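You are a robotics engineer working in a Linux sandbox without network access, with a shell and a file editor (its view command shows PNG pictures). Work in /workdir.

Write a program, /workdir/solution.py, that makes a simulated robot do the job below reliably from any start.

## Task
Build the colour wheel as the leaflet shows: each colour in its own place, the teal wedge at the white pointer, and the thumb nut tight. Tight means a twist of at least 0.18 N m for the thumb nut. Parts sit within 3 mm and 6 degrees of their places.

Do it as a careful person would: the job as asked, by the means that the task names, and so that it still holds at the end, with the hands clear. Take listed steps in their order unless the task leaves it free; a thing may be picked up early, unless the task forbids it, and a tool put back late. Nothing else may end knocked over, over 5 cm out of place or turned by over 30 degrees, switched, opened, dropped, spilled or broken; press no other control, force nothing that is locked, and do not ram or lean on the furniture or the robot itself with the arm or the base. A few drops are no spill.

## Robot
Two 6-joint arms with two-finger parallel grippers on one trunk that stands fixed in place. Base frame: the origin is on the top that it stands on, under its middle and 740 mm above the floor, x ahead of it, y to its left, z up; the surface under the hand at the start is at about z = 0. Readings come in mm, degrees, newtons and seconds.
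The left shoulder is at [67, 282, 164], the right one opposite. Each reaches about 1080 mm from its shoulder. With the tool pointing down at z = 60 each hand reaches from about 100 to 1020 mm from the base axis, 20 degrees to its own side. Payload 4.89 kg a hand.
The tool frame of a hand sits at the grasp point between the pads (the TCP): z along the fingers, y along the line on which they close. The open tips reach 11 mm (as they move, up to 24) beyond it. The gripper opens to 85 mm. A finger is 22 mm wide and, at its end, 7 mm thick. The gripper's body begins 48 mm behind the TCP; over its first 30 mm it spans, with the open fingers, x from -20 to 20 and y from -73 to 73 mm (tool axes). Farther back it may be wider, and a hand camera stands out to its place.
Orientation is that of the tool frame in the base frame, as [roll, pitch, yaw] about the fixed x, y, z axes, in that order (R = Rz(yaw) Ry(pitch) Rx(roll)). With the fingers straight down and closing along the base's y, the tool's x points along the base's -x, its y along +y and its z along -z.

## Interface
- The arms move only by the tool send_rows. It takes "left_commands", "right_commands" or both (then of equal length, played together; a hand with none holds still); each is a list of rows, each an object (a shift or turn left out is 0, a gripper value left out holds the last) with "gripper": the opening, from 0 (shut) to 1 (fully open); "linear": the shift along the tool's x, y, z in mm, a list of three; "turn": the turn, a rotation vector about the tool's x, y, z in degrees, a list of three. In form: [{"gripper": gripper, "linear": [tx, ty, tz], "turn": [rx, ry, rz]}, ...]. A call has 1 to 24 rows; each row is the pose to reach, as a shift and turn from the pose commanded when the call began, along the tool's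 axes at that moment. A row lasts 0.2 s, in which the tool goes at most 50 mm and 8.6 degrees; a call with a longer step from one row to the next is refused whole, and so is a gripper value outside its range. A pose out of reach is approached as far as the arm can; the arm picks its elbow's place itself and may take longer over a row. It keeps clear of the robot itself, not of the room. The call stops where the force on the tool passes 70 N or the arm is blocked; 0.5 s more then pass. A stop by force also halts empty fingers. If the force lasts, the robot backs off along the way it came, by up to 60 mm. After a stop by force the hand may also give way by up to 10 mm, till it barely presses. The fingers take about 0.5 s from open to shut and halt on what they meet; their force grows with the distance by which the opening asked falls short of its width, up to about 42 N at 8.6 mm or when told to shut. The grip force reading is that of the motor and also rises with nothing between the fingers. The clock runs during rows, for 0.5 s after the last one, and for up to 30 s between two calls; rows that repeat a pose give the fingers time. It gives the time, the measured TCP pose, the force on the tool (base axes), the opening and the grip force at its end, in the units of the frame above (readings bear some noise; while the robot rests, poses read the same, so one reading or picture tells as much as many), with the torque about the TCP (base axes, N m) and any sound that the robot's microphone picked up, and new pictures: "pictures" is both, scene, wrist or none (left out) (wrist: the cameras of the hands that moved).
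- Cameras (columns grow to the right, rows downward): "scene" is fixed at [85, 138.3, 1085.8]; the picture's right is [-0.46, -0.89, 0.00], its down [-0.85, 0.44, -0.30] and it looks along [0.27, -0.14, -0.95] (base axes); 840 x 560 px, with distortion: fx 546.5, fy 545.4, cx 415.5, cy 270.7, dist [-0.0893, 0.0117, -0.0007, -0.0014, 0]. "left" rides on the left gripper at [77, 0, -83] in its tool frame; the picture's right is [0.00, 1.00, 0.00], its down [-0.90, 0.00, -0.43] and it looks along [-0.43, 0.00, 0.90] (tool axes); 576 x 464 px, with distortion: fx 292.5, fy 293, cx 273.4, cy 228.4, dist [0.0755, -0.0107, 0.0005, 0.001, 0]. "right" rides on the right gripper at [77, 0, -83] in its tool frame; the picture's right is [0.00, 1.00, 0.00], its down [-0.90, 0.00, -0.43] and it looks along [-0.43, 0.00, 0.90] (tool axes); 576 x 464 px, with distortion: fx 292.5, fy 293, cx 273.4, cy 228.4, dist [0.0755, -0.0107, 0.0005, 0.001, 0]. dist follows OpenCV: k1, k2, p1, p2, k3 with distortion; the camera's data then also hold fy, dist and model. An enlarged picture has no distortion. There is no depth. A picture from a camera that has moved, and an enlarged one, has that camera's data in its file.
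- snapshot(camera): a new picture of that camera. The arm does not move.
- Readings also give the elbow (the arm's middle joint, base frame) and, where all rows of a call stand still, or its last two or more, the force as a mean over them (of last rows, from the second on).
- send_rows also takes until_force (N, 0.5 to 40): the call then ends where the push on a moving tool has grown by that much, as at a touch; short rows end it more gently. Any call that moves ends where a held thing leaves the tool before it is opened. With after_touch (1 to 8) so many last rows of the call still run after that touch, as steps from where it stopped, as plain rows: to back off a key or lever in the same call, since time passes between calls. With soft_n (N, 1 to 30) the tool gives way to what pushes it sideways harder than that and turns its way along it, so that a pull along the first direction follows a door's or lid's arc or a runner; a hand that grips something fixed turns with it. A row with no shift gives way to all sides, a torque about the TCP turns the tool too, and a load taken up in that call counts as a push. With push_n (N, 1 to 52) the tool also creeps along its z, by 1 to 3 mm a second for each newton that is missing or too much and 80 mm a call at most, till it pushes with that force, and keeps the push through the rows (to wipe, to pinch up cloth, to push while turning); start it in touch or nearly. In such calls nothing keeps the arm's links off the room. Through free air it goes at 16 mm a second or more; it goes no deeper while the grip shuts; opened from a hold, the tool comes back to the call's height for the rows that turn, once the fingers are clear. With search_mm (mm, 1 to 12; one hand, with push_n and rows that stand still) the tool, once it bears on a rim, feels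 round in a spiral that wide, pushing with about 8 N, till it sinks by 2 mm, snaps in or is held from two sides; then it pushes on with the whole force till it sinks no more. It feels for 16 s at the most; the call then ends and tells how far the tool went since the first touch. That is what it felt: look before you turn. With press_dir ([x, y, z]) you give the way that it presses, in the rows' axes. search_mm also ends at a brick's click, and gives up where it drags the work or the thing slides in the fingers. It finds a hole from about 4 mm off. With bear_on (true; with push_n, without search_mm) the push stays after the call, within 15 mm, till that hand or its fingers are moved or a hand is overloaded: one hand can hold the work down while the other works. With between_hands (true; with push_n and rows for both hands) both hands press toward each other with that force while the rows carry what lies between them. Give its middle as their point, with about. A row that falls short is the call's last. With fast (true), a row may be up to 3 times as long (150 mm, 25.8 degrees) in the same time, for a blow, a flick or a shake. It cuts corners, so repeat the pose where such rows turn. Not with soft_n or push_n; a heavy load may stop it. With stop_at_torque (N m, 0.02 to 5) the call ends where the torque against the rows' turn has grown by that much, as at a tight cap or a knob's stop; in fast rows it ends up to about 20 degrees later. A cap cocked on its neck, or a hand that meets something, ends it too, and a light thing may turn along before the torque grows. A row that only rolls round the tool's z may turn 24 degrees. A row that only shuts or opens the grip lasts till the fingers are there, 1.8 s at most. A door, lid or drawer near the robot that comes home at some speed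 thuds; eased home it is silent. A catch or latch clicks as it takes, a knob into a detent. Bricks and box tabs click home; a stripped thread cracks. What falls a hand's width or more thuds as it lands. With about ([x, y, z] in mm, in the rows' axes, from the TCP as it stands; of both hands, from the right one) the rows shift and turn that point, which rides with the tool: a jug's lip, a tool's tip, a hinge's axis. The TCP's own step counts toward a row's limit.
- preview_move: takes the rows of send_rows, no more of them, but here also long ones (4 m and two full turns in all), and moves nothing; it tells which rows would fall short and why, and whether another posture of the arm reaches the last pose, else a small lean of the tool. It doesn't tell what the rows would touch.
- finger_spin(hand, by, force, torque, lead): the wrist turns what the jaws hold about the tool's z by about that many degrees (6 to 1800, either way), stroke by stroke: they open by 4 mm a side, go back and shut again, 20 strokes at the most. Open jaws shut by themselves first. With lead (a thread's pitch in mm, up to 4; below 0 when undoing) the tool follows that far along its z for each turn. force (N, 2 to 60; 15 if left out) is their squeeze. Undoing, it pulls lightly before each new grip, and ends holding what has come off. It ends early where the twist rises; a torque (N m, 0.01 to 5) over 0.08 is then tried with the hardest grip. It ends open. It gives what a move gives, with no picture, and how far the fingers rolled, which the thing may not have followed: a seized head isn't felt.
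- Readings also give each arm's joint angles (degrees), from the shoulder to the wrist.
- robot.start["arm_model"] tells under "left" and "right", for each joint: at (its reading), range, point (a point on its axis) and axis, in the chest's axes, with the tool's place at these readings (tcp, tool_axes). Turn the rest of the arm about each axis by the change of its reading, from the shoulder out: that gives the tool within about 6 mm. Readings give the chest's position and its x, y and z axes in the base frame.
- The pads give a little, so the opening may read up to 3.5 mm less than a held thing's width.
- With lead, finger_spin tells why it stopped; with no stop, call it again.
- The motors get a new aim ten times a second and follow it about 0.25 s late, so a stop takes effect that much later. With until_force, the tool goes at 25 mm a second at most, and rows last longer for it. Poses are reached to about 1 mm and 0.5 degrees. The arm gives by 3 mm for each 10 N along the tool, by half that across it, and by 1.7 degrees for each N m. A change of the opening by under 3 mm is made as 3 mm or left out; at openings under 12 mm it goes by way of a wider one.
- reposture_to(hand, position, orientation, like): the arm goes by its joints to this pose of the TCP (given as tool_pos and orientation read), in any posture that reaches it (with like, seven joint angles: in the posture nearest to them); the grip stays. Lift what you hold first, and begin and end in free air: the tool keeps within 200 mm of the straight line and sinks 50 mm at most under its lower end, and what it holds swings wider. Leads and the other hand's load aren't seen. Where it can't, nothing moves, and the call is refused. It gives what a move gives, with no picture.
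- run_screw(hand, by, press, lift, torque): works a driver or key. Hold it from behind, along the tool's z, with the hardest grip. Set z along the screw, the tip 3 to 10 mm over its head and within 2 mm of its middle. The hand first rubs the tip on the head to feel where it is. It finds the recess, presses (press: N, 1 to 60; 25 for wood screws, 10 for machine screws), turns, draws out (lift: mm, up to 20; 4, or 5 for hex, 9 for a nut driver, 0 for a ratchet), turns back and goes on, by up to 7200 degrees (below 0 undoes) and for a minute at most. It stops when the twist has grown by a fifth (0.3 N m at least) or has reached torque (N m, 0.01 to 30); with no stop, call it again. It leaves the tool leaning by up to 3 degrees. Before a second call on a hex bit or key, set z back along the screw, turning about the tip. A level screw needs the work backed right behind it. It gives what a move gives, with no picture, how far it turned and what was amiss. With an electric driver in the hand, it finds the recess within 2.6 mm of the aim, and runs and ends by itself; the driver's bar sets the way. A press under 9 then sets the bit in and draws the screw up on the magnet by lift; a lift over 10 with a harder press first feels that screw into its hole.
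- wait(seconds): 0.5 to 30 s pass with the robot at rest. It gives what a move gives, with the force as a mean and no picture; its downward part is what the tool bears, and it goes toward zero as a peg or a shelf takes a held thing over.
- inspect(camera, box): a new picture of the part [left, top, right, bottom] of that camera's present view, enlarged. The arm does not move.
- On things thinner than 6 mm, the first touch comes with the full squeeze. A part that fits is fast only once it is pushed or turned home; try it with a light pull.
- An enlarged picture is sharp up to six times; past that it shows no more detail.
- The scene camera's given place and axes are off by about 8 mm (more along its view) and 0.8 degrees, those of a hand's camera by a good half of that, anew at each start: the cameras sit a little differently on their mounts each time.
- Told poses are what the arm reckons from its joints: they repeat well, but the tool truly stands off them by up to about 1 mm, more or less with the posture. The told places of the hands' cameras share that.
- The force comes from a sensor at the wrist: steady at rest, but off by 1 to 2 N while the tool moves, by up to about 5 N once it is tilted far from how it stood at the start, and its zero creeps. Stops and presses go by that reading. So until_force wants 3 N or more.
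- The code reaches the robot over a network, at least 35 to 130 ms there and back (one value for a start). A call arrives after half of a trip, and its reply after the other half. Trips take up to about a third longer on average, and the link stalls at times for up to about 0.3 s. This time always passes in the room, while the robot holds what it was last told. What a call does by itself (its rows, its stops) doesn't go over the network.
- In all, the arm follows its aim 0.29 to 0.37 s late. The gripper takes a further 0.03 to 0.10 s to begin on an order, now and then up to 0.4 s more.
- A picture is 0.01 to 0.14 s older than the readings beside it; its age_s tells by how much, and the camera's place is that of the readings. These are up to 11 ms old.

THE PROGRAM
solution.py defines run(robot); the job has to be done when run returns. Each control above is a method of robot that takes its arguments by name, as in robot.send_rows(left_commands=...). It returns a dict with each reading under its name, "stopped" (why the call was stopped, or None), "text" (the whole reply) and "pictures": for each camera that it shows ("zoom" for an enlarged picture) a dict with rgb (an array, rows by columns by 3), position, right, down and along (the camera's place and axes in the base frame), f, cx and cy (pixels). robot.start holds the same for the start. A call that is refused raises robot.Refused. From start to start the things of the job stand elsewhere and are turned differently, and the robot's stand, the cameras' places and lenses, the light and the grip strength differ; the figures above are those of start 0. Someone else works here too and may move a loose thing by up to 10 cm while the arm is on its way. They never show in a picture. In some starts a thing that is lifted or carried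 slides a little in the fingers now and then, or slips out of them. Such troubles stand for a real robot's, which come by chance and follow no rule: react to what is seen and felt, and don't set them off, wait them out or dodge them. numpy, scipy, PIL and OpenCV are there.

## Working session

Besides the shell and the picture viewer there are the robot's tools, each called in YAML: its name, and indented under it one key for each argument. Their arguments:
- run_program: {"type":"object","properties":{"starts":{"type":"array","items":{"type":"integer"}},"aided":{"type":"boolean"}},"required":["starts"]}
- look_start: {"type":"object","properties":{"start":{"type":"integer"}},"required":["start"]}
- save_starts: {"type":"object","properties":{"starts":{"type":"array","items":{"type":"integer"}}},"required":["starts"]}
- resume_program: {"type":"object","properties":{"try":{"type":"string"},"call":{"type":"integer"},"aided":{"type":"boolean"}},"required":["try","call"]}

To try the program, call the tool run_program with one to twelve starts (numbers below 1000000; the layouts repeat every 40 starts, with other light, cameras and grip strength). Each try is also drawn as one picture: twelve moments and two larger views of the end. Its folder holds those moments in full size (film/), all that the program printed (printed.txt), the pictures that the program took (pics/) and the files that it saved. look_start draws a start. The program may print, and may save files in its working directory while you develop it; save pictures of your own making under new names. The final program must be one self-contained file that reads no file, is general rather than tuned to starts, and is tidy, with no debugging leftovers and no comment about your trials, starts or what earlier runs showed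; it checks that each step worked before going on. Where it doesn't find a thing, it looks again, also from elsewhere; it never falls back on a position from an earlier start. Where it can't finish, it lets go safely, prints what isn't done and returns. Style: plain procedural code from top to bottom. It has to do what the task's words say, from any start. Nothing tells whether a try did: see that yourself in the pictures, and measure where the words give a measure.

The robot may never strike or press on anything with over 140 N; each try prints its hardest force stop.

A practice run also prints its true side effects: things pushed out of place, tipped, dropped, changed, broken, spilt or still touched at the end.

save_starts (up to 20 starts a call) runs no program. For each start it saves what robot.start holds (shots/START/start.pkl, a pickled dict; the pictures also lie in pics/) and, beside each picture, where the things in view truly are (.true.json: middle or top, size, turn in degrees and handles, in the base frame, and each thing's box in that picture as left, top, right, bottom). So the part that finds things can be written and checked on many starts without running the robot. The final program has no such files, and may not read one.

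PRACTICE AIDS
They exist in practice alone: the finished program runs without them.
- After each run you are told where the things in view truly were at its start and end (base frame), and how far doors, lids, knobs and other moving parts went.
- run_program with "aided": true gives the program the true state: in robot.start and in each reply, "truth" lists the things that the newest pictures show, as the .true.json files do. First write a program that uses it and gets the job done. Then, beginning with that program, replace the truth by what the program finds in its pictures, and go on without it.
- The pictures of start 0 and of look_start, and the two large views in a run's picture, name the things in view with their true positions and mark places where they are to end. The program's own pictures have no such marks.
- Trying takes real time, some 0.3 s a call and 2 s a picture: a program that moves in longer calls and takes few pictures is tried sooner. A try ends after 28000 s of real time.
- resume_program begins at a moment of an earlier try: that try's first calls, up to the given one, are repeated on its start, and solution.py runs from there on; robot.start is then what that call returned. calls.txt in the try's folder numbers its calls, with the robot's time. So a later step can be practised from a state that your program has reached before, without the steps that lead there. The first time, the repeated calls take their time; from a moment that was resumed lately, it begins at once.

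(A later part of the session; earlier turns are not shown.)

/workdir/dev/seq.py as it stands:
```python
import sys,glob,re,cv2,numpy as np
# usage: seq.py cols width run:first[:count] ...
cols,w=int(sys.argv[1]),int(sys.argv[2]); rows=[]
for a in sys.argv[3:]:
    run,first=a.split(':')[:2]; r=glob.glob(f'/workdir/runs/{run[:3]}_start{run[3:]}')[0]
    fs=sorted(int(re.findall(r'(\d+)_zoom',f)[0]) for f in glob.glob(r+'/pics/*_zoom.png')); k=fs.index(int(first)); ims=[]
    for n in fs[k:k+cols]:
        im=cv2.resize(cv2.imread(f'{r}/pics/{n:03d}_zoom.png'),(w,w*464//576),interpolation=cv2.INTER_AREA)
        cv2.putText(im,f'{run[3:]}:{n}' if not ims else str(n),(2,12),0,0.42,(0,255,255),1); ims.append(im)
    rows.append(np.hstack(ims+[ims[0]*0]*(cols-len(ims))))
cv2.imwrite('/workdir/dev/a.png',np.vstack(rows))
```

View /workdir/dev/b.png

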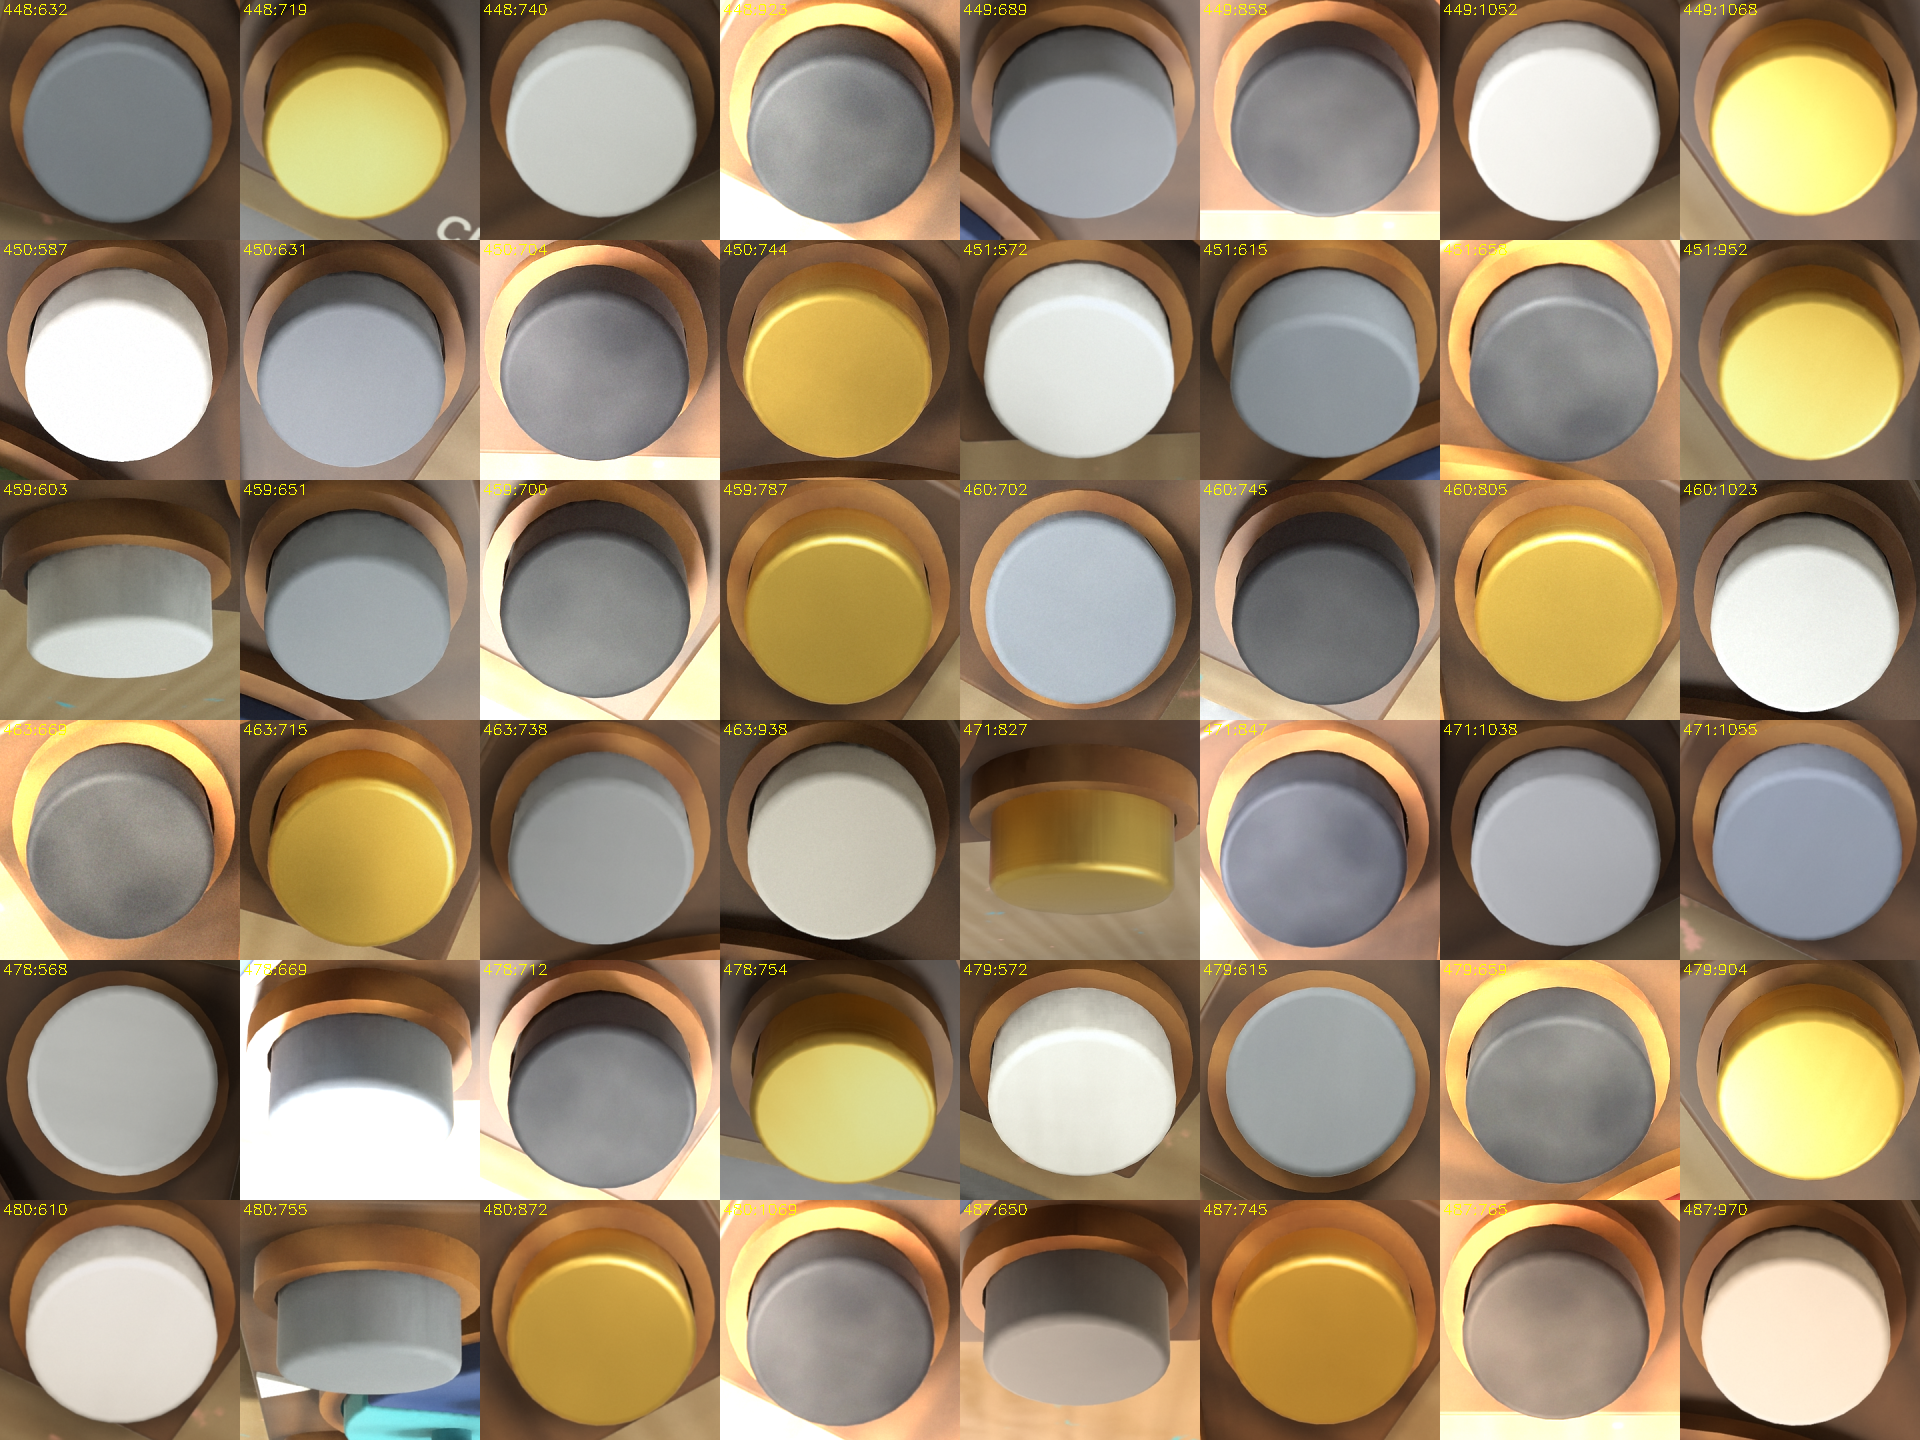

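View /workdir/dev/a.png

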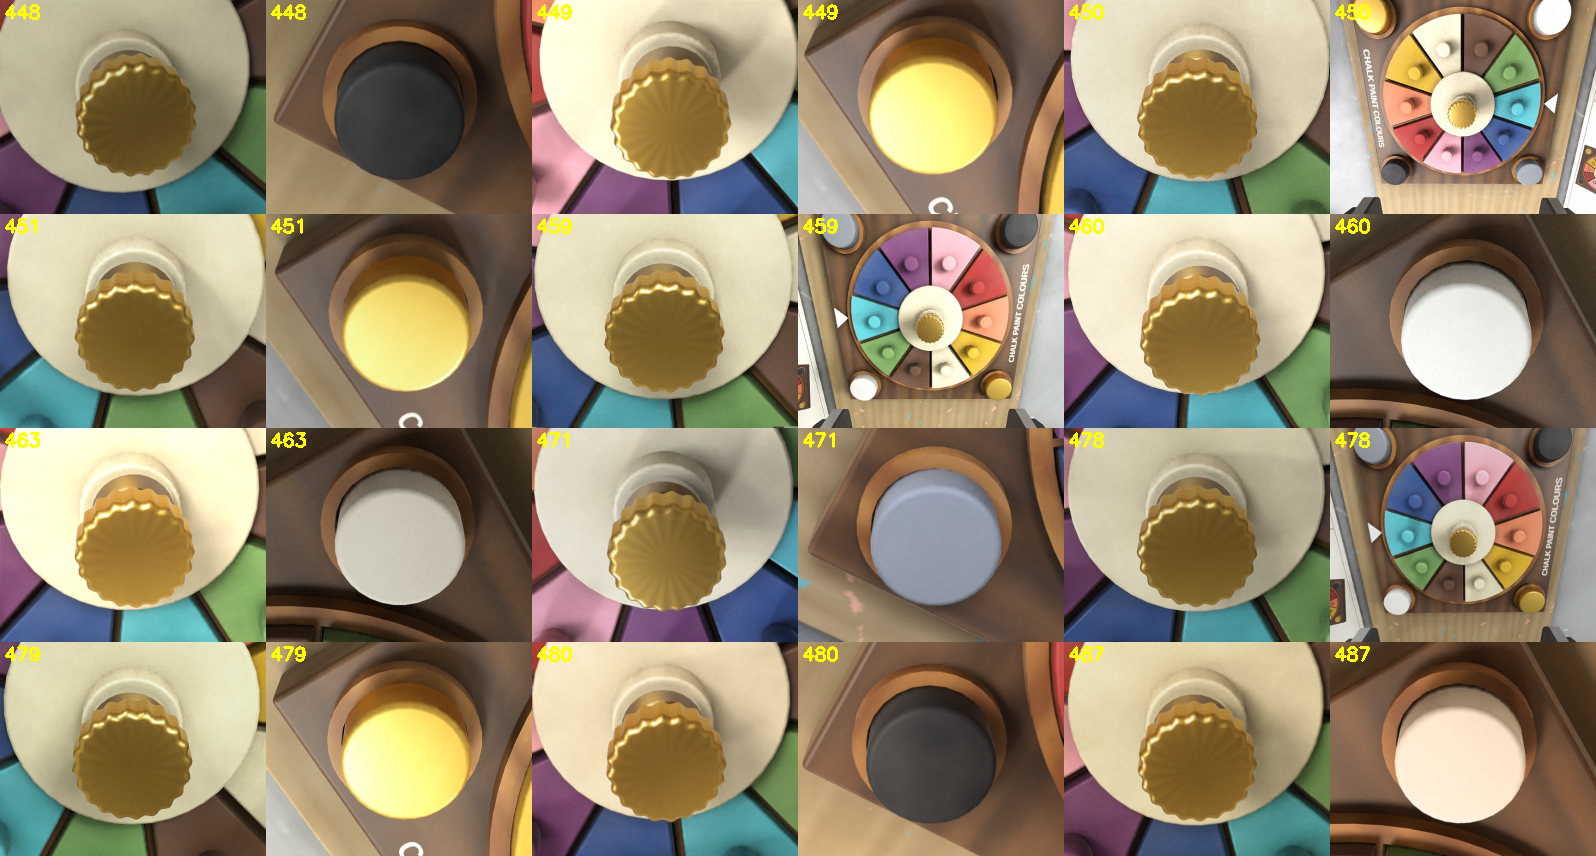

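```bash
cd /workdir/dev; python3 seq.py 14 136 049449:694 049450:635 049451:793 049459:704 049460:564 049460:891 049471:744 049478:573 049480:540 049480:616 049487:576 049479:793 049463:826; cp a.png c.png; python3 seq.py 1 576 049478:669; cp a.png d.png
```

```text
(no output)
```

View /workdir/dev/c.png

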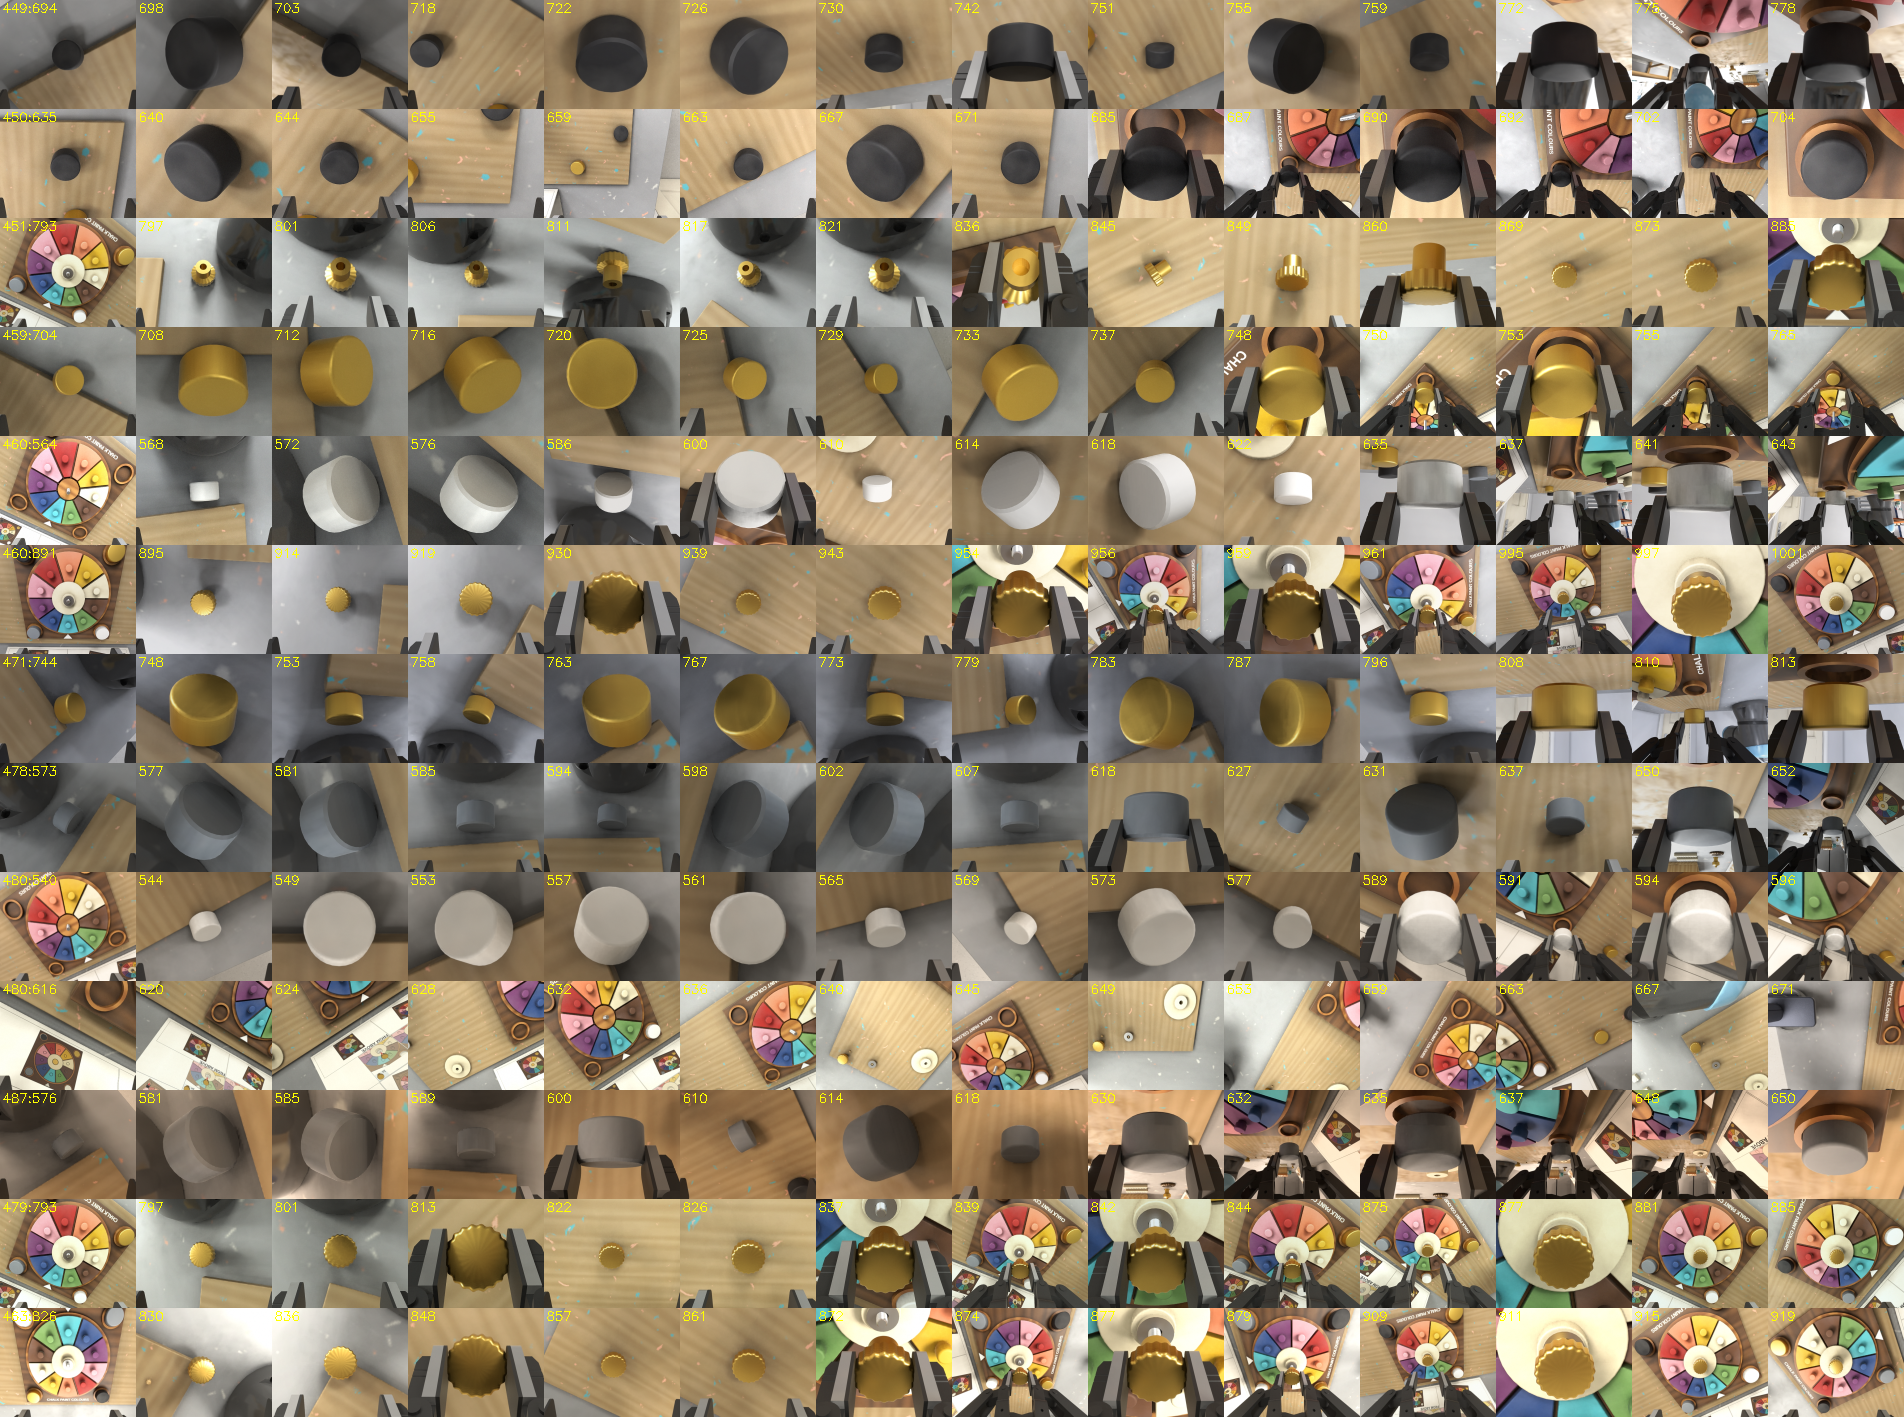

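View /workdir/dev/d.png

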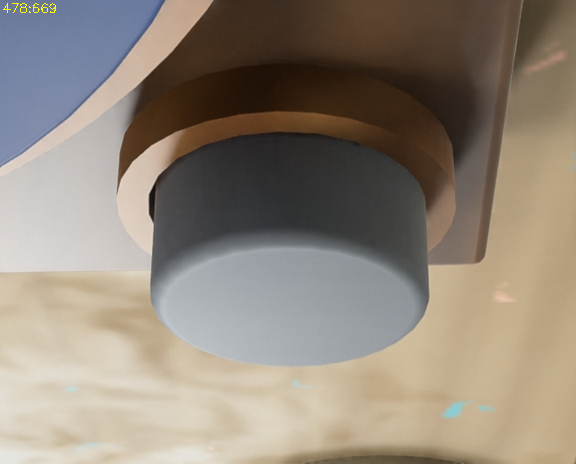

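```bash
cd /workdir; cmp solution.py dev/sol_final_v12.py && echo same
```

```text
same
```

run_program:
  starts: [452,453,454,455,456,457,458,461,462,464,465,474]

```text
start 452: the program ran to its end; ended at 1367 s after 875 calls; force stops 0; side effects: none; picture: runs/050_start452/film.png
truly, at the start (base frame, mm): navy wedge middle [166.0, 197.0, 16.0], turned -16.0 degrees; plum wedge middle [358.0, -244.0, 28.0], turned -110.0 degrees; pink wedge middle [362.0, 230.0, 28.0], turned 90.0 degrees; coral wedge middle [458.0, 230.0, 28.0], turned -90.0 degrees; mustard wedge middle [323.0, -136.0, 28.0], turned -100.0 degrees; cream wedge middle [197.0, 344.0, 25.0], turned 172.0 degrees; brown wedge middle [462.0, -150.0, 28.0], turned 90.0 degrees; sage wedge middle [358.0, 325.0, 28.0], turned -80.0 degrees; white sample disc middle [355.0, 420.0, 23.0], turned -90.0 degrees; grey sample disc middle [248.0, 457.0, 23.0], turned -30.0 degrees; black sample disc middle [445.0, 420.0, 23.0], turned -90.0 degrees; gold sample disc middle [460.0, 325.0, 23.0], turned -90.0 degrees; hub plate middle [465.0, -260.0, 21.0], turned -90.0 degrees; steel washer middle [330.0, -345.0, 22.0], turned -90.0 degrees; light switch rocker middle [735.0, 400.0, 453.0], turned to 7.0 degrees (shut -7.0, open 7.0); colour leaflet middle [631.0, 40.0, 133.0], turned -90.0 degrees
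truly, at the end (base frame, mm): teal wedge middle [418.0, 39.0, 51.0], turned -90.0 degrees; navy wedge middle [406.0, 1.0, 51.0], turned -126.0 degrees; plum wedge middle [373.0, -21.0, 51.0], turned -162.0 degrees; pink wedge middle [335.0, -22.0, 51.0], turned 162.0 degrees; red wedge middle [303.0, 1.0, 51.0], turned 126.0 degrees; coral wedge middle [292.0, 39.0, 51.0], turned 90.0 degrees; mustard wedge middle [303.0, 77.0, 51.0], turned 54.0 degrees; cream wedge middle [335.0, 99.0, 51.0], turned 18.0 degrees; brown wedge middle [374.0, 99.0, 51.0], turned -18.0 degrees; sage wedge middle [406.0, 77.0, 51.0], turned -54.0 degrees; white sample disc middle [450.0, 135.0, 47.0], turned -131.0 degrees; grey sample disc middle [450.0, -57.0, 47.0], turned -107.0 degrees; black sample disc middle [258.0, -56.0, 47.0], turned -166.0 degrees; gold sample disc middle [258.0, 135.0, 47.0], turned -150.0 degrees; hub plate middle [354.0, 38.0, 59.0], turned -61.0 degrees; steel washer middle [355.0, 39.0, 70.0], turned -38.0 degrees
truly, parts that move: light switch rocker turns from -7 (shut) to 7 (open) degrees: 7 at the start, 7 to 7 on the way, 7 at the end
The wheel is built and the thumb nut is tight.

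start 453: the program ran to its end; ended at 1456 s after 965 calls; force stops 0; side effects: none; picture: runs/050_start453/film.png
truly, at the start (base frame, mm): teal wedge middle [134.0, 100.0, 24.0], turned 46.0 degrees; plum wedge middle [308.0, 106.0, 28.0], turned -110.0 degrees; pink wedge middle [312.0, 580.0, 28.0], turned 90.0 degrees; red wedge middle [165.0, 208.0, 28.0], turned 167.0 degrees; coral wedge middle [398.0, 579.0, 28.0], turned 90.0 degrees; mustard wedge middle [308.0, 199.0, 28.0], turned -65.0 degrees; cream wedge middle [155.0, 723.0, 28.0], turned -12.0 degrees; brown wedge middle [421.0, 210.0, 28.0], turned 10.0 degrees; sage wedge middle [308.0, 675.0, 28.0], turned -80.0 degrees; white sample disc middle [305.0, 770.0, 23.0], turned -90.0 degrees; grey sample disc middle [238.0, 814.0, 23.0], turned -47.0 degrees; black sample disc middle [142.0, 827.0, 17.0], turned 52.0 degrees; gold sample disc middle [410.0, 675.0, 23.0], turned -90.0 degrees; hub plate middle [415.0, 90.0, 21.0], turned -90.0 degrees; steel washer middle [280.0, 5.0, 22.0], turned -90.0 degrees; thumb nut middle [91.0, -48.0, 14.0], turned 74.0 degrees
truly, at the end (base frame, mm): teal wedge middle [366.0, 389.0, 51.0], turned -90.0 degrees; navy wedge middle [354.0, 351.0, 51.0], turned -126.0 degrees; plum wedge middle [322.0, 328.0, 51.0], turned -162.0 degrees; pink wedge middle [284.0, 328.0, 51.0], turned 162.0 degrees; red wedge middle [251.0, 352.0, 51.0], turned 126.0 degrees; coral wedge middle [239.0, 389.0, 51.0], turned 90.0 degrees; mustard wedge middle [251.0, 426.0, 51.0], turned 54.0 degrees; cream wedge middle [284.0, 449.0, 51.0], turned 18.0 degrees; sage wedge middle [355.0, 425.0, 51.0], turned -54.0 degrees; white sample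 disc middle [399.0, 485.0, 47.0], turned -118.0 degrees; grey sample disc middle [399.0, 293.0, 47.0], turned -123.0 degrees; black sample disc middle [207.0, 292.0, 47.0], turned 12.0 degrees; gold sample disc middle [207.0, 484.0, 47.0], turned -94.0 degrees; hub plate middle [303.0, 389.0, 59.0], turned -38.0 degrees; thumb nut middle [303.0, 389.0, 85.0], turned -108.0 degrees; oak drawer middle [320.0, -560.0, 53.0], turned -90.0 degrees
The wheel is built and the thumb nut is tight.

start 454: the program ran to its end; ended at 1229 s after 814 calls; force stops 0; side effects: none; picture: runs/050_start454/film.png
truly, at the start (base frame, mm): teal wedge middle [164.0, -297.0, 16.0], turned -66.0 degrees; navy wedge middle [218.0, 229.0, 28.0], turned 47.0 degrees; plum wedge middle [358.0, -244.0, 28.0], turned -110.0 degrees; pink wedge middle [362.0, 230.0, 28.0], turned 90.0 degrees; red wedge middle [159.0, -168.0, 16.0], turned 14.0 degrees; coral wedge middle [458.0, 230.0, 28.0], turned -90.0 degrees; mustard wedge middle [358.0, -151.0, 28.0], turned -65.0 degrees; cream wedge middle [192.0, 345.0, 25.0], turned 141.0 degrees; brown wedge middle [462.0, -150.0, 28.0], turned 90.0 degrees; sage wedge middle [358.0, 325.0, 28.0], turned -80.0 degrees; white sample disc middle [320.0, 397.0, 23.0], turned -177.0 degrees; grey sample disc middle [227.0, 429.0, 23.0], turned -69.0 degrees; black sample disc middle [445.0, 420.0, 23.0], turned -90.0 degrees; gold sample disc middle [460.0, 325.0, 23.0], turned -90.0 degrees; hub plate middle [465.0, -260.0, 21.0], turned -90.0 degrees; steel washer middle [330.0, -345.0, 22.0], turned -90.0 degrees
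truly, at the end (base frame, mm): teal wedge middle [417.0, 41.0, 51.0], turned -90.0 degrees; navy wedge middle [405.0, 5.0, 51.0], turned -126.0 degrees; plum wedge middle [373.0, -18.0, 51.0], turned -162.0 degrees; pink wedge middle [334.0, -18.0, 51.0], turned 162.0 degrees; red wedge middle [302.0, 4.0, 51.0], turned 126.0 degrees; coral wedge middle [290.0, 42.0, 51.0], turned 90.0 degrees; mustard wedge middle [302.0, 79.0, 51.0], turned 54.0 degrees; cream wedge middle [333.0, 102.0, 51.0], turned 18.0 degrees; brown wedge middle [373.0, 102.0, 51.0], turned -18.0 degrees; sage wedge middle [405.0, 80.0, 51.0], turned -54.0 degrees; white sample disc middle [449.0, 137.0, 47.0], turned 133.0 degrees; grey sample disc middle [449.0, -55.0, 47.0], turned -2.0 degrees; black sample disc middle [257.0, -54.0, 47.0], turned -166.0 degrees; gold sample disc middle [257.0, 138.0, 47.0], turned -124.0 degrees; hub plate middle [353.0, 42.0, 59.0], turned -56.0 degrees; steel washer middle [353.0, 41.0, 70.0], turned -38.0 degrees
The wheel is built and the thumb nut is tight.

start 455: the program ran to its end; ended at 1380 s after 905 calls; force stops 0; side effects: none; picture: runs/050_start455/film.png
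truly, at the start (base frame, mm): teal wedge middle [155.0, -264.0, 16.0], turned -123.0 degrees; navy wedge middle [243.0, 195.0, 28.0], turned -60.0 degrees; plum wedge middle [358.0, -294.0, 28.0], turned -110.0 degrees; pink wedge middle [362.0, 180.0, 28.0], turned 90.0 degrees; red wedge middle [258.0, -200.0, 28.0], turned -80.0 degrees; coral wedge middle [458.0, 180.0, 28.0], turned -90.0 degrees; mustard wedge middle [358.0, -201.0, 28.0], turned -65.0 degrees; cream wedge middle [230.0, 287.0, 28.0], turned -107.0 degrees; brown wedge middle [462.0, -200.0, 28.0], turned 90.0 degrees; sage wedge middle [358.0, 275.0, 28.0], turned -80.0 degrees; white sample disc middle [316.0, 431.0, 18.0], turned 31.0 degrees; grey sample disc middle [207.0, 429.0, 19.0], turned 24.0 degrees; black sample disc middle [445.0, 370.0, 23.0], turned -90.0 degrees; gold sample disc middle [460.0, 275.0, 23.0], turned -90.0 degrees; hub plate middle [465.0, -310.0, 21.0], turned -90.0 degrees; steel washer middle [330.0, -395.0, 22.0], turned -90.0 degrees
truly, at the end (base frame, mm): teal wedge middle [416.0, -9.0, 51.0], turned -90.0 degrees; navy wedge middle [405.0, -46.0, 51.0], turned -126.0 degrees; plum wedge middle [373.0, -70.0, 51.0], turned -162.0 degrees; pink wedge middle [333.0, -69.0, 51.0], turned 162.0 degrees; red wedge middle [302.0, -46.0, 51.0], turned 126.0 degrees; coral wedge middle [291.0, -9.0, 51.0], turned 90.0 degrees; mustard wedge middle [303.0, 29.0, 51.0], turned 54.0 degrees; cream wedge middle [335.0, 52.0, 51.0], turned 18.0 degrees; brown wedge middle [373.0, 51.0, 51.0], turned -18.0 degrees; sage wedge middle [406.0, 28.0, 51.0], turned -54.0 degrees; white sample disc middle [449.0, 87.0, 47.0], turned -57.0 degrees; grey sample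 disc middle [449.0, -105.0, 47.0], turned 102.0 degrees; black sample disc middle [257.0, -104.0, 47.0], turned -154.0 degrees; gold sample disc middle [257.0, 88.0, 47.0], turned -135.0 degrees; hub plate middle [354.0, -9.0, 59.0], turned -42.0 degrees; thumb nut middle [354.0, -9.0, 85.0], turned -97.0 degrees
The wheel is built and the thumb nut is tight.

start 456: the program ran to its end; ended at 1420 s after 957 calls; force stops 0; side effects: none; picture: runs/050_start456/film.png
truly, at the start (base frame, mm): teal wedge middle [163.0, -298.0, 16.0], turned 85.0 degrees; plum wedge middle [358.0, -244.0, 28.0], turned -110.0 degrees; pink wedge middle [362.0, 230.0, 28.0], turned 90.0 degrees; red wedge middle [197.0, -154.0, 26.0], turned 135.0 degrees; coral wedge middle [458.0, 230.0, 28.0], turned -90.0 degrees; mustard wedge middle [358.0, -151.0, 28.0], turned -65.0 degrees; cream wedge middle [258.0, 326.0, 28.0], turned -110.0 degrees; brown wedge middle [462.0, -150.0, 28.0], turned 90.0 degrees; sage wedge middle [358.0, 325.0, 28.0], turned -80.0 degrees; white sample disc middle [316.0, 435.0, 23.0], turned 33.0 degrees; grey sample disc middle [254.0, 434.0, 23.0], turned 60.0 degrees; black sample disc middle [445.0, 420.0, 23.0], turned -90.0 degrees; gold sample disc middle [460.0, 325.0, 23.0], turned -90.0 degrees; hub plate middle [465.0, -260.0, 21.0], turned -90.0 degrees; steel washer middle [330.0, -345.0, 22.0], turned -90.0 degrees; thumb nut middle [275.0, -358.0, 26.0], turned 25.0 degrees
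truly, at the end (base frame, mm): teal wedge middle [419.0, 38.0, 51.0], turned -90.0 degrees; navy wedge middle [406.0, 1.0, 51.0], turned -126.0 degrees; plum wedge middle [375.0, -22.0, 51.0], turned -162.0 degrees; pink wedge middle [335.0, -22.0, 51.0], turned 162.0 degrees; red wedge middle [303.0, 1.0, 51.0], turned 126.0 degrees; coral wedge middle [291.0, 38.0, 51.0], turned 90.0 degrees; mustard wedge middle [303.0, 75.0, 51.0], turned 53.0 degrees; cream wedge middle [335.0, 99.0, 51.0], turned 18.0 degrees; brown wedge middle [374.0, 99.0, 51.0], turned -18.0 degrees; sage wedge middle [406.0, 75.0, 51.0], turned -54.0 degrees; white sample disc middle [451.0, 134.0, 47.0], turned -18.0 degrees; grey sample disc middle [451.0, -58.0, 47.0], turned -12.0 degrees; black sample disc middle [259.0, -58.0, 47.0], turned -156.0 degrees; gold sample disc middle [258.0, 134.0, 47.0], turned -137.0 degrees; hub plate middle [355.0, 38.0, 59.0], turned -51.0 degrees; steel washer middle [355.0, 38.0, 70.0], turned 97.0 degrees
The wheel is built and the thumb nut is tight.

start 457: the program ran to its end; ended at 1481 s after 943 calls; force stops 0; side effects: none; picture: runs/050_start457/film.png
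truly, at the start (base frame, mm): teal wedge middle [186.0, -280.0, 22.0], turned -27.0 degrees; navy wedge middle [167.0, 169.0, 16.0], turned 38.0 degrees; plum wedge middle [358.0, -244.0, 28.0], turned -110.0 degrees; pink wedge middle [362.0, 230.0, 28.0], turned 90.0 degrees; red wedge middle [184.0, -164.0, 23.0], turned -105.0 degrees; coral wedge middle [458.0, 230.0, 28.0], turned -90.0 degrees; mustard wedge middle [358.0, -151.0, 28.0], turned -65.0 degrees; cream wedge middle [172.0, 329.0, 16.0], turned -178.0 degrees; brown wedge middle [454.0, -142.0, 28.0], turned 25.0 degrees; sage wedge middle [358.0, 325.0, 28.0], turned -80.0 degrees; white sample disc middle [304.0, 483.0, 17.0], turned -55.0 degrees; grey sample disc middle [231.0, 406.0, 23.0], turned -80.0 degrees; black sample disc middle [289.0, 421.0, 23.0], turned 80.0 degrees; gold sample disc middle [460.0, 325.0, 23.0], turned -90.0 degrees; hub plate middle [465.0, -260.0, 21.0], turned -90.0 degrees; steel washer middle [330.0, -345.0, 22.0], turned -90.0 degrees
truly, at the end (base frame, mm): teal wedge middle [415.0, 37.0, 51.0], turned -90.0 degrees; navy wedge middle [402.0, 1.0, 51.0], turned -126.0 degrees; plum wedge middle [371.0, -23.0, 51.0], turned -163.0 degrees; pink wedge middle [332.0, -24.0, 51.0], turned 161.0 degrees; red wedge middle [300.0, 0.0, 51.0], turned 126.0 degrees; coral wedge middle [288.0, 38.0, 51.0], turned 90.0 degrees; mustard wedge middle [301.0, 75.0, 51.0], turned 54.0 degrees; cream wedge middle [333.0, 97.0, 51.0], turned 18.0 degrees; brown wedge middle [372.0, 98.0, 51.0], turned -18.0 degrees; sage wedge middle [404.0, 74.0, 51.0], turned -54.0 degrees; white sample disc middle [448.0, 133.0, 47.0], turned -149.0 degrees; grey sample disc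 middle [447.0, -59.0, 47.0], turned -157.0 degrees; black sample disc middle [255.0, -58.0, 47.0], turned 19.0 degrees; gold sample disc middle [256.0, 134.0, 47.0], turned -124.0 degrees; hub plate middle [352.0, 38.0, 59.0], turned -50.0 degrees; thumb nut middle [352.0, 37.0, 85.0], turned 14.0 degrees
The wheel is built and the thumb nut is tight.

start 458: the program ran to its end; ended at 1426 s after 917 calls; force stops 0; side effects: none; picture: runs/050_start458/film.png
truly, at the start (base frame, mm): teal wedge middle [183.0, -72.0, 22.0], turned -147.0 degrees; navy wedge middle [285.0, 436.0, 28.0], turned -177.0 degrees; plum wedge middle [358.0, -44.0, 28.0], turned -110.0 degrees; pink wedge middle [362.0, 430.0, 28.0], turned 90.0 degrees; red wedge middle [258.0, 50.0, 28.0], turned -80.0 degrees; coral wedge middle [458.0, 430.0, 28.0], turned -90.0 degrees; mustard wedge middle [358.0, 49.0, 28.0], turned -65.0 degrees; cream wedge middle [158.0, 571.0, 16.0], turned 36.0 degrees; brown wedge middle [462.0, 50.0, 28.0], turned 90.0 degrees; sage wedge middle [358.0, 525.0, 28.0], turned -80.0 degrees; white sample disc middle [322.0, 662.0, 23.0], turned 82.0 degrees; grey sample disc middle [263.0, 646.0, 23.0], turned 1.0 degrees; black sample disc middle [445.0, 620.0, 23.0], turned -90.0 degrees; gold sample disc middle [460.0, 525.0, 23.0], turned -90.0 degrees; hub plate middle [465.0, -60.0, 21.0], turned -90.0 degrees; steel washer middle [330.0, -145.0, 22.0], turned -90.0 degrees
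truly, at the end (base frame, mm): teal wedge middle [416.0, 240.0, 51.0], turned -90.0 degrees; navy wedge middle [403.0, 203.0, 51.0], turned -126.0 degrees; plum wedge middle [372.0, 181.0, 51.0], turned -162.0 degrees; pink wedge middle [333.0, 181.0, 51.0], turned 162.0 degrees; red wedge middle [300.0, 204.0, 51.0], turned 126.0 degrees; coral wedge middle [289.0, 241.0, 51.0], turned 90.0 degrees; mustard wedge middle [301.0, 278.0, 51.0], turned 54.0 degrees; cream wedge middle [333.0, 300.0, 51.0], turned 18.0 degrees; brown wedge middle [372.0, 302.0, 51.0], turned -18.0 degrees; sage wedge middle [403.0, 277.0, 51.0], turned -54.0 degrees; white sample disc middle [448.0, 337.0, 47.0], turned 22.0 degrees; grey sample disc middle [449.0, 145.0, 47.0], turned -90.0 degrees; black sample disc middle [256.0, 145.0, 47.0], turned -168.0 degrees; gold sample disc middle [257.0, 337.0, 47.0], turned -69.0 degrees; hub plate middle [352.0, 240.0, 59.0], turned -55.0 degrees; steel washer middle [353.0, 240.0, 70.0], turned -69.0 degrees
The wheel is built and the thumb nut is tight.

start 461: the program ran to its end; ended at 1353 s after 911 calls; force stops 0; side effects: none; picture: runs/050_start461/film.png
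truly, at the start (base frame, mm): teal wedge middle [185.0, -240.0, 23.0], turned -61.0 degrees; navy wedge middle [170.0, 254.0, 16.0], turned 179.0 degrees; plum wedge middle [358.0, -244.0, 28.0], turned -110.0 degrees; pink wedge middle [362.0, 230.0, 28.0], turned 90.0 degrees; red wedge middle [258.0, -150.0, 28.0], turned -80.0 degrees; coral wedge middle [478.0, 226.0, 28.0], turned -98.0 degrees; mustard wedge middle [358.0, -151.0, 28.0], turned -65.0 degrees; cream wedge middle [258.0, 326.0, 28.0], turned -110.0 degrees; brown wedge middle [462.0, -150.0, 28.0], turned 90.0 degrees; sage wedge middle [358.0, 325.0, 28.0], turned -80.0 degrees; white sample disc middle [294.0, 479.0, 19.0], turned -7.0 degrees; grey sample disc middle [275.0, 413.0, 23.0], turned -101.0 degrees; black sample disc middle [445.0, 420.0, 23.0], turned -90.0 degrees; gold sample disc middle [460.0, 325.0, 23.0], turned -90.0 degrees; hub plate middle [465.0, -260.0, 21.0], turned -90.0 degrees; steel washer middle [330.0, -345.0, 22.0], turned -90.0 degrees
truly, at the end (base frame, mm): teal wedge middle [417.0, 38.0, 51.0], turned -90.0 degrees; navy wedge middle [405.0, 1.0, 51.0], turned -126.0 degrees; plum wedge middle [373.0, -22.0, 51.0], turned -162.0 degrees; pink wedge middle [334.0, -22.0, 51.0], turned 162.0 degrees; red wedge middle [301.0, 2.0, 51.0], turned 126.0 degrees; coral wedge middle [290.0, 40.0, 51.0], turned 90.0 degrees; mustard wedge middle [302.0, 77.0, 51.0], turned 54.0 degrees; cream wedge middle [333.0, 100.0, 51.0], turned 18.0 degrees; brown wedge middle [373.0, 99.0, 51.0], turned -18.0 degrees; sage wedge middle [406.0, 76.0, 51.0], turned -54.0 degrees; white sample disc middle [449.0, 135.0, 47.0], turned -104.0 degrees; grey sample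 disc middle [449.0, -57.0, 47.0], turned -144.0 degrees; black sample disc middle [257.0, -57.0, 47.0], turned -163.0 degrees; gold sample disc middle [257.0, 135.0, 47.0], turned -135.0 degrees; hub plate middle [353.0, 39.0, 59.0], turned -52.0 degrees; steel washer middle [353.0, 39.0, 70.0], turned -38.0 degrees
The wheel is built and the thumb nut is tight.

start 462: the program ran to its end; ended at 1293 s after 885 calls; force stops 0; side effects: none; picture: runs/050_start462/film.png
truly, at the start (base frame, mm): teal wedge middle [179.0, -293.0, 22.0], turned -54.0 degrees; navy wedge middle [195.0, 194.0, 25.0], turned -91.0 degrees; plum wedge middle [358.0, -294.0, 28.0], turned -110.0 degrees; pink wedge middle [362.0, 180.0, 28.0], turned 90.0 degrees; red wedge middle [258.0, -200.0, 28.0], turned -80.0 degrees; coral wedge middle [458.0, 180.0, 28.0], turned -90.0 degrees; mustard wedge middle [358.0, -201.0, 28.0], turned -65.0 degrees; cream wedge middle [233.0, 286.0, 28.0], turned -175.0 degrees; brown wedge middle [462.0, -200.0, 28.0], turned 90.0 degrees; sage wedge middle [358.0, 275.0, 28.0], turned -80.0 degrees; white sample disc middle [355.0, 370.0, 23.0], turned -90.0 degrees; grey sample disc middle [244.0, 384.0, 23.0], turned -154.0 degrees; black sample disc middle [445.0, 370.0, 23.0], turned -90.0 degrees; gold sample disc middle [304.0, 435.0, 17.0], turned -178.0 degrees; hub plate middle [465.0, -310.0, 21.0], turned -90.0 degrees; steel washer middle [330.0, -395.0, 22.0], turned -90.0 degrees
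truly, at the end (base frame, mm): teal wedge middle [418.0, -9.0, 51.0], turned -90.0 degrees; navy wedge middle [406.0, -46.0, 51.0], turned -126.0 degrees; plum wedge middle [374.0, -69.0, 51.0], turned -162.0 degrees; pink wedge middle [335.0, -70.0, 51.0], turned 162.0 degrees; red wedge middle [303.0, -46.0, 51.0], turned 126.0 degrees; coral wedge middle [291.0, -8.0, 51.0], turned 90.0 degrees; mustard wedge middle [304.0, 29.0, 51.0], turned 54.0 degrees; cream wedge middle [334.0, 52.0, 51.0], turned 18.0 degrees; brown wedge middle [374.0, 51.0, 51.0], turned -18.0 degrees; sage wedge middle [407.0, 29.0, 51.0], turned -54.0 degrees; white sample disc middle [451.0, 87.0, 47.0], turned -134.0 degrees; grey sample disc middle [450.0, -104.0, 47.0], turned 146.0 degrees; black sample disc middle [259.0, -104.0, 47.0], turned -162.0 degrees; gold sample disc middle [258.0, 87.0, 47.0], turned 77.0 degrees; hub plate middle [354.0, -9.0, 59.0], turned -50.0 degrees; steel washer middle [354.0, -9.0, 70.0], turned -32.0 degrees
The wheel is built and the thumb nut is tight.

start 464: the program ran to its end; ended at 1692 s after 1196 calls; force stops 0; side effects: none; picture: runs/050_start464/film.png
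truly, at the start (base frame, mm): teal wedge middle [188.0, -356.0, 23.0], turned -62.0 degrees; navy wedge middle [170.0, 167.0, 16.0], turned 53.0 degrees; plum wedge middle [358.0, -294.0, 28.0], turned -110.0 degrees; pink wedge middle [362.0, 180.0, 28.0], turned 90.0 degrees; red wedge middle [236.0, -241.0, 28.0], turned -127.0 degrees; coral wedge middle [457.0, 180.0, 28.0], turned -90.0 degrees; mustard wedge middle [358.0, -201.0, 28.0], turned -65.0 degrees; cream wedge middle [186.0, 271.0, 23.0], turned -94.0 degrees; brown wedge middle [463.0, -200.0, 28.0], turned 90.0 degrees; sage wedge middle [357.0, 275.0, 28.0], turned -80.0 degrees; white sample disc middle [298.0, 434.0, 17.0], turned 126.0 degrees; grey sample disc middle [214.0, 369.0, 23.0], turned -123.0 degrees; black sample disc middle [445.0, 370.0, 23.0], turned -90.0 degrees; gold sample disc middle [460.0, 275.0, 23.0], turned -90.0 degrees; hub plate middle [465.0, -310.0, 21.0], turned -90.0 degrees; steel washer middle [330.0, -395.0, 22.0], turned -90.0 degrees
truly, at the end (base frame, mm): teal wedge middle [418.0, -10.0, 52.0], turned -90.0 degrees; navy wedge middle [407.0, -47.0, 52.0], turned -126.0 degrees; plum wedge middle [374.0, -70.0, 52.0], turned -162.0 degrees; pink wedge middle [335.0, -71.0, 52.0], turned 162.0 degrees; red wedge middle [303.0, -48.0, 52.0], turned 126.0 degrees; coral wedge middle [292.0, -10.0, 52.0], turned 90.0 degrees; mustard wedge middle [303.0, 28.0, 52.0], turned 54.0 degrees; cream wedge middle [186.0, 271.0, 23.0], turned -94.0 degrees; brown wedge middle [375.0, 51.0, 52.0], turned -18.0 degrees; sage wedge middle [407.0, 27.0, 52.0], turned -54.0 degrees; white sample disc middle [298.0, 434.0, 17.0], turned 126.0 degrees; grey sample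 disc middle [214.0, 369.0, 23.0], turned -123.0 degrees; black sample disc middle [445.0, 370.0, 23.0], turned -90.0 degrees; gold sample disc middle [460.0, 275.0, 23.0], turned -90.0 degrees; hub plate middle [465.0, -310.0, 21.0], turned -90.0 degrees; steel washer middle [330.0, -395.0, 22.0], turned -90.0 degrees
Not done: cream wedge, white disc, grey disc, black disc, gold disc, hub plate, washer, thumb nut

start 465: the program ran to its end; ended at 1290 s after 855 calls; force stops 0; side effects: none; picture: runs/050_start465/film.png
truly, at the start (base frame, mm): teal wedge middle [173.0, -314.0, 16.0], turned 138.0 degrees; plum wedge middle [358.0, -244.0, 28.0], turned -110.0 degrees; pink wedge middle [362.0, 230.0, 28.0], turned 90.0 degrees; red wedge middle [216.0, -146.0, 28.0], turned -130.0 degrees; coral wedge middle [450.0, 222.0, 28.0], turned 81.0 degrees; mustard wedge middle [358.0, -151.0, 28.0], turned -65.0 degrees; brown wedge middle [462.0, -150.0, 28.0], turned 90.0 degrees; sage wedge middle [358.0, 325.0, 28.0], turned -80.0 degrees; white sample disc middle [355.0, 420.0, 23.0], turned -90.0 degrees; black sample disc middle [445.0, 420.0, 23.0], turned -90.0 degrees; gold sample disc middle [460.0, 325.0, 23.0], turned -90.0 degrees; hub plate middle [465.0, -260.0, 21.0], turned -90.0 degrees; steel washer middle [330.0, -345.0, 22.0], turned -90.0 degrees; thumb nut middle [267.0, -414.0, 14.0], turned 4.0 degrees; light switch rocker middle [735.0, 400.0, 453.0], turned to 7.0 degrees (shut -7.0, open 7.0); door lever middle [772.0, 761.0, 281.0], turned to -0.0 degrees (shut 0.0, open 40.0)
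truly, at the end (base frame, mm): red wedge middle [302.0, 4.0, 51.0], turned 126.0 degrees; grey sample disc middle [449.0, -54.0, 47.0], turned 55.0 degrees; black sample disc middle [257.0, -54.0, 47.0], turned -169.0 degrees; gold sample disc middle [256.0, 137.0, 47.0], turned -130.0 degrees
truly, parts that move: light switch rocker turns from -7 (shut) to 7 (open) degrees: 7 at the start, 7 to 7 on the way, 7 at the end; door lever turns from 0 (shut) to 40 (open) degrees: -0 at the start, -0 to -0 on the way, -0 at the end
The wheel is built and the thumb nut is tight.

start 474: the program ran to its end; ended at 1283 s after 864 calls; force stops 0; side effects: none; picture: runs/050_start474/film.png
truly, at the start (base frame, mm): teal wedge middle [206.0, -256.0, 28.0], turned 164.0 degrees; navy wedge middle [208.0, 179.0, 28.0], turned -65.0 degrees; plum wedge middle [308.0, -294.0, 28.0], turned -110.0 degrees; pink wedge middle [312.0, 180.0, 28.0], turned 90.0 degrees; coral wedge middle [407.0, 180.0, 28.0], turned -90.0 degrees; mustard wedge middle [308.0, -201.0, 28.0], turned -65.0 degrees; brown wedge middle [413.0, -200.0, 28.0], turned 90.0 degrees; sage wedge middle [307.0, 275.0, 28.0], turned -80.0 degrees; white sample disc middle [305.0, 370.0, 23.0], turned -90.0 degrees; grey sample disc middle [238.0, 417.0, 23.0], turned 6.0 degrees; black sample disc middle [395.0, 370.0, 23.0], turned -90.0 degrees; gold sample disc middle [249.0, 358.0, 23.0], turned 79.0 degrees; hub plate middle [415.0, -310.0, 21.0], turned -90.0 degrees; steel washer middle [280.0, -395.0, 22.0], turned -90.0 degrees; thumb nut middle [234.0, -478.0, 14.0], turned -110.0 degrees; colour leaflet middle [581.0, -10.0, 133.0], turned -90.0 degrees
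truly, at the end (base frame, mm): teal wedge middle [367.0, -11.0, 51.0], turned -90.0 degrees; navy wedge middle [354.0, -47.0, 51.0], turned -126.0 degrees; plum wedge middle [323.0, -71.0, 51.0], turned -162.0 degrees; pink wedge middle [283.0, -71.0, 51.0], turned 162.0 degrees; cream wedge middle [284.0, 51.0, 51.0], turned 18.0 degrees; brown wedge middle [324.0, 50.0, 51.0], turned -18.0 degrees; sage wedge middle [355.0, 26.0, 51.0], turned -54.0 degrees; white sample disc middle [400.0, 86.0, 47.0], turned -127.0 degrees; grey sample disc middle [400.0, -107.0, 47.0], turned -76.0 degrees; hub plate middle [304.0, -10.0, 59.0], turned -41.0 degrees; steel washer middle [303.0, -10.0, 70.0], turned -25.0 degrees; thumb nut middle [303.0, -10.0, 85.0], turned -97.0 degrees; light switch rocker middle [684.0, 350.0, 453.0], turned to 7.0 degrees (shut -7.0, open 7.0); large dark rosette middle [435.0, -660.0, 4.0], turned -90.0 degrees; short moulding middle [345.0, -660.0, 6.0], turned -90.0 degrees; door lever middle [722.0, 712.0, 281.0], turned to -0.0 degrees (shut 0.0, open 40.0)
truly, parts that move: door lever turns from 0 (shut) to 40 (open) degrees: -0 at the start, -0 to -0 on the way, -0 at the end; light switch rocker turns from -7 (shut) to 7 (open) degrees: 7 at the start, 7 to 7 on the way, 7 at the end
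The wheel is built and the thumb nut is tight.
```

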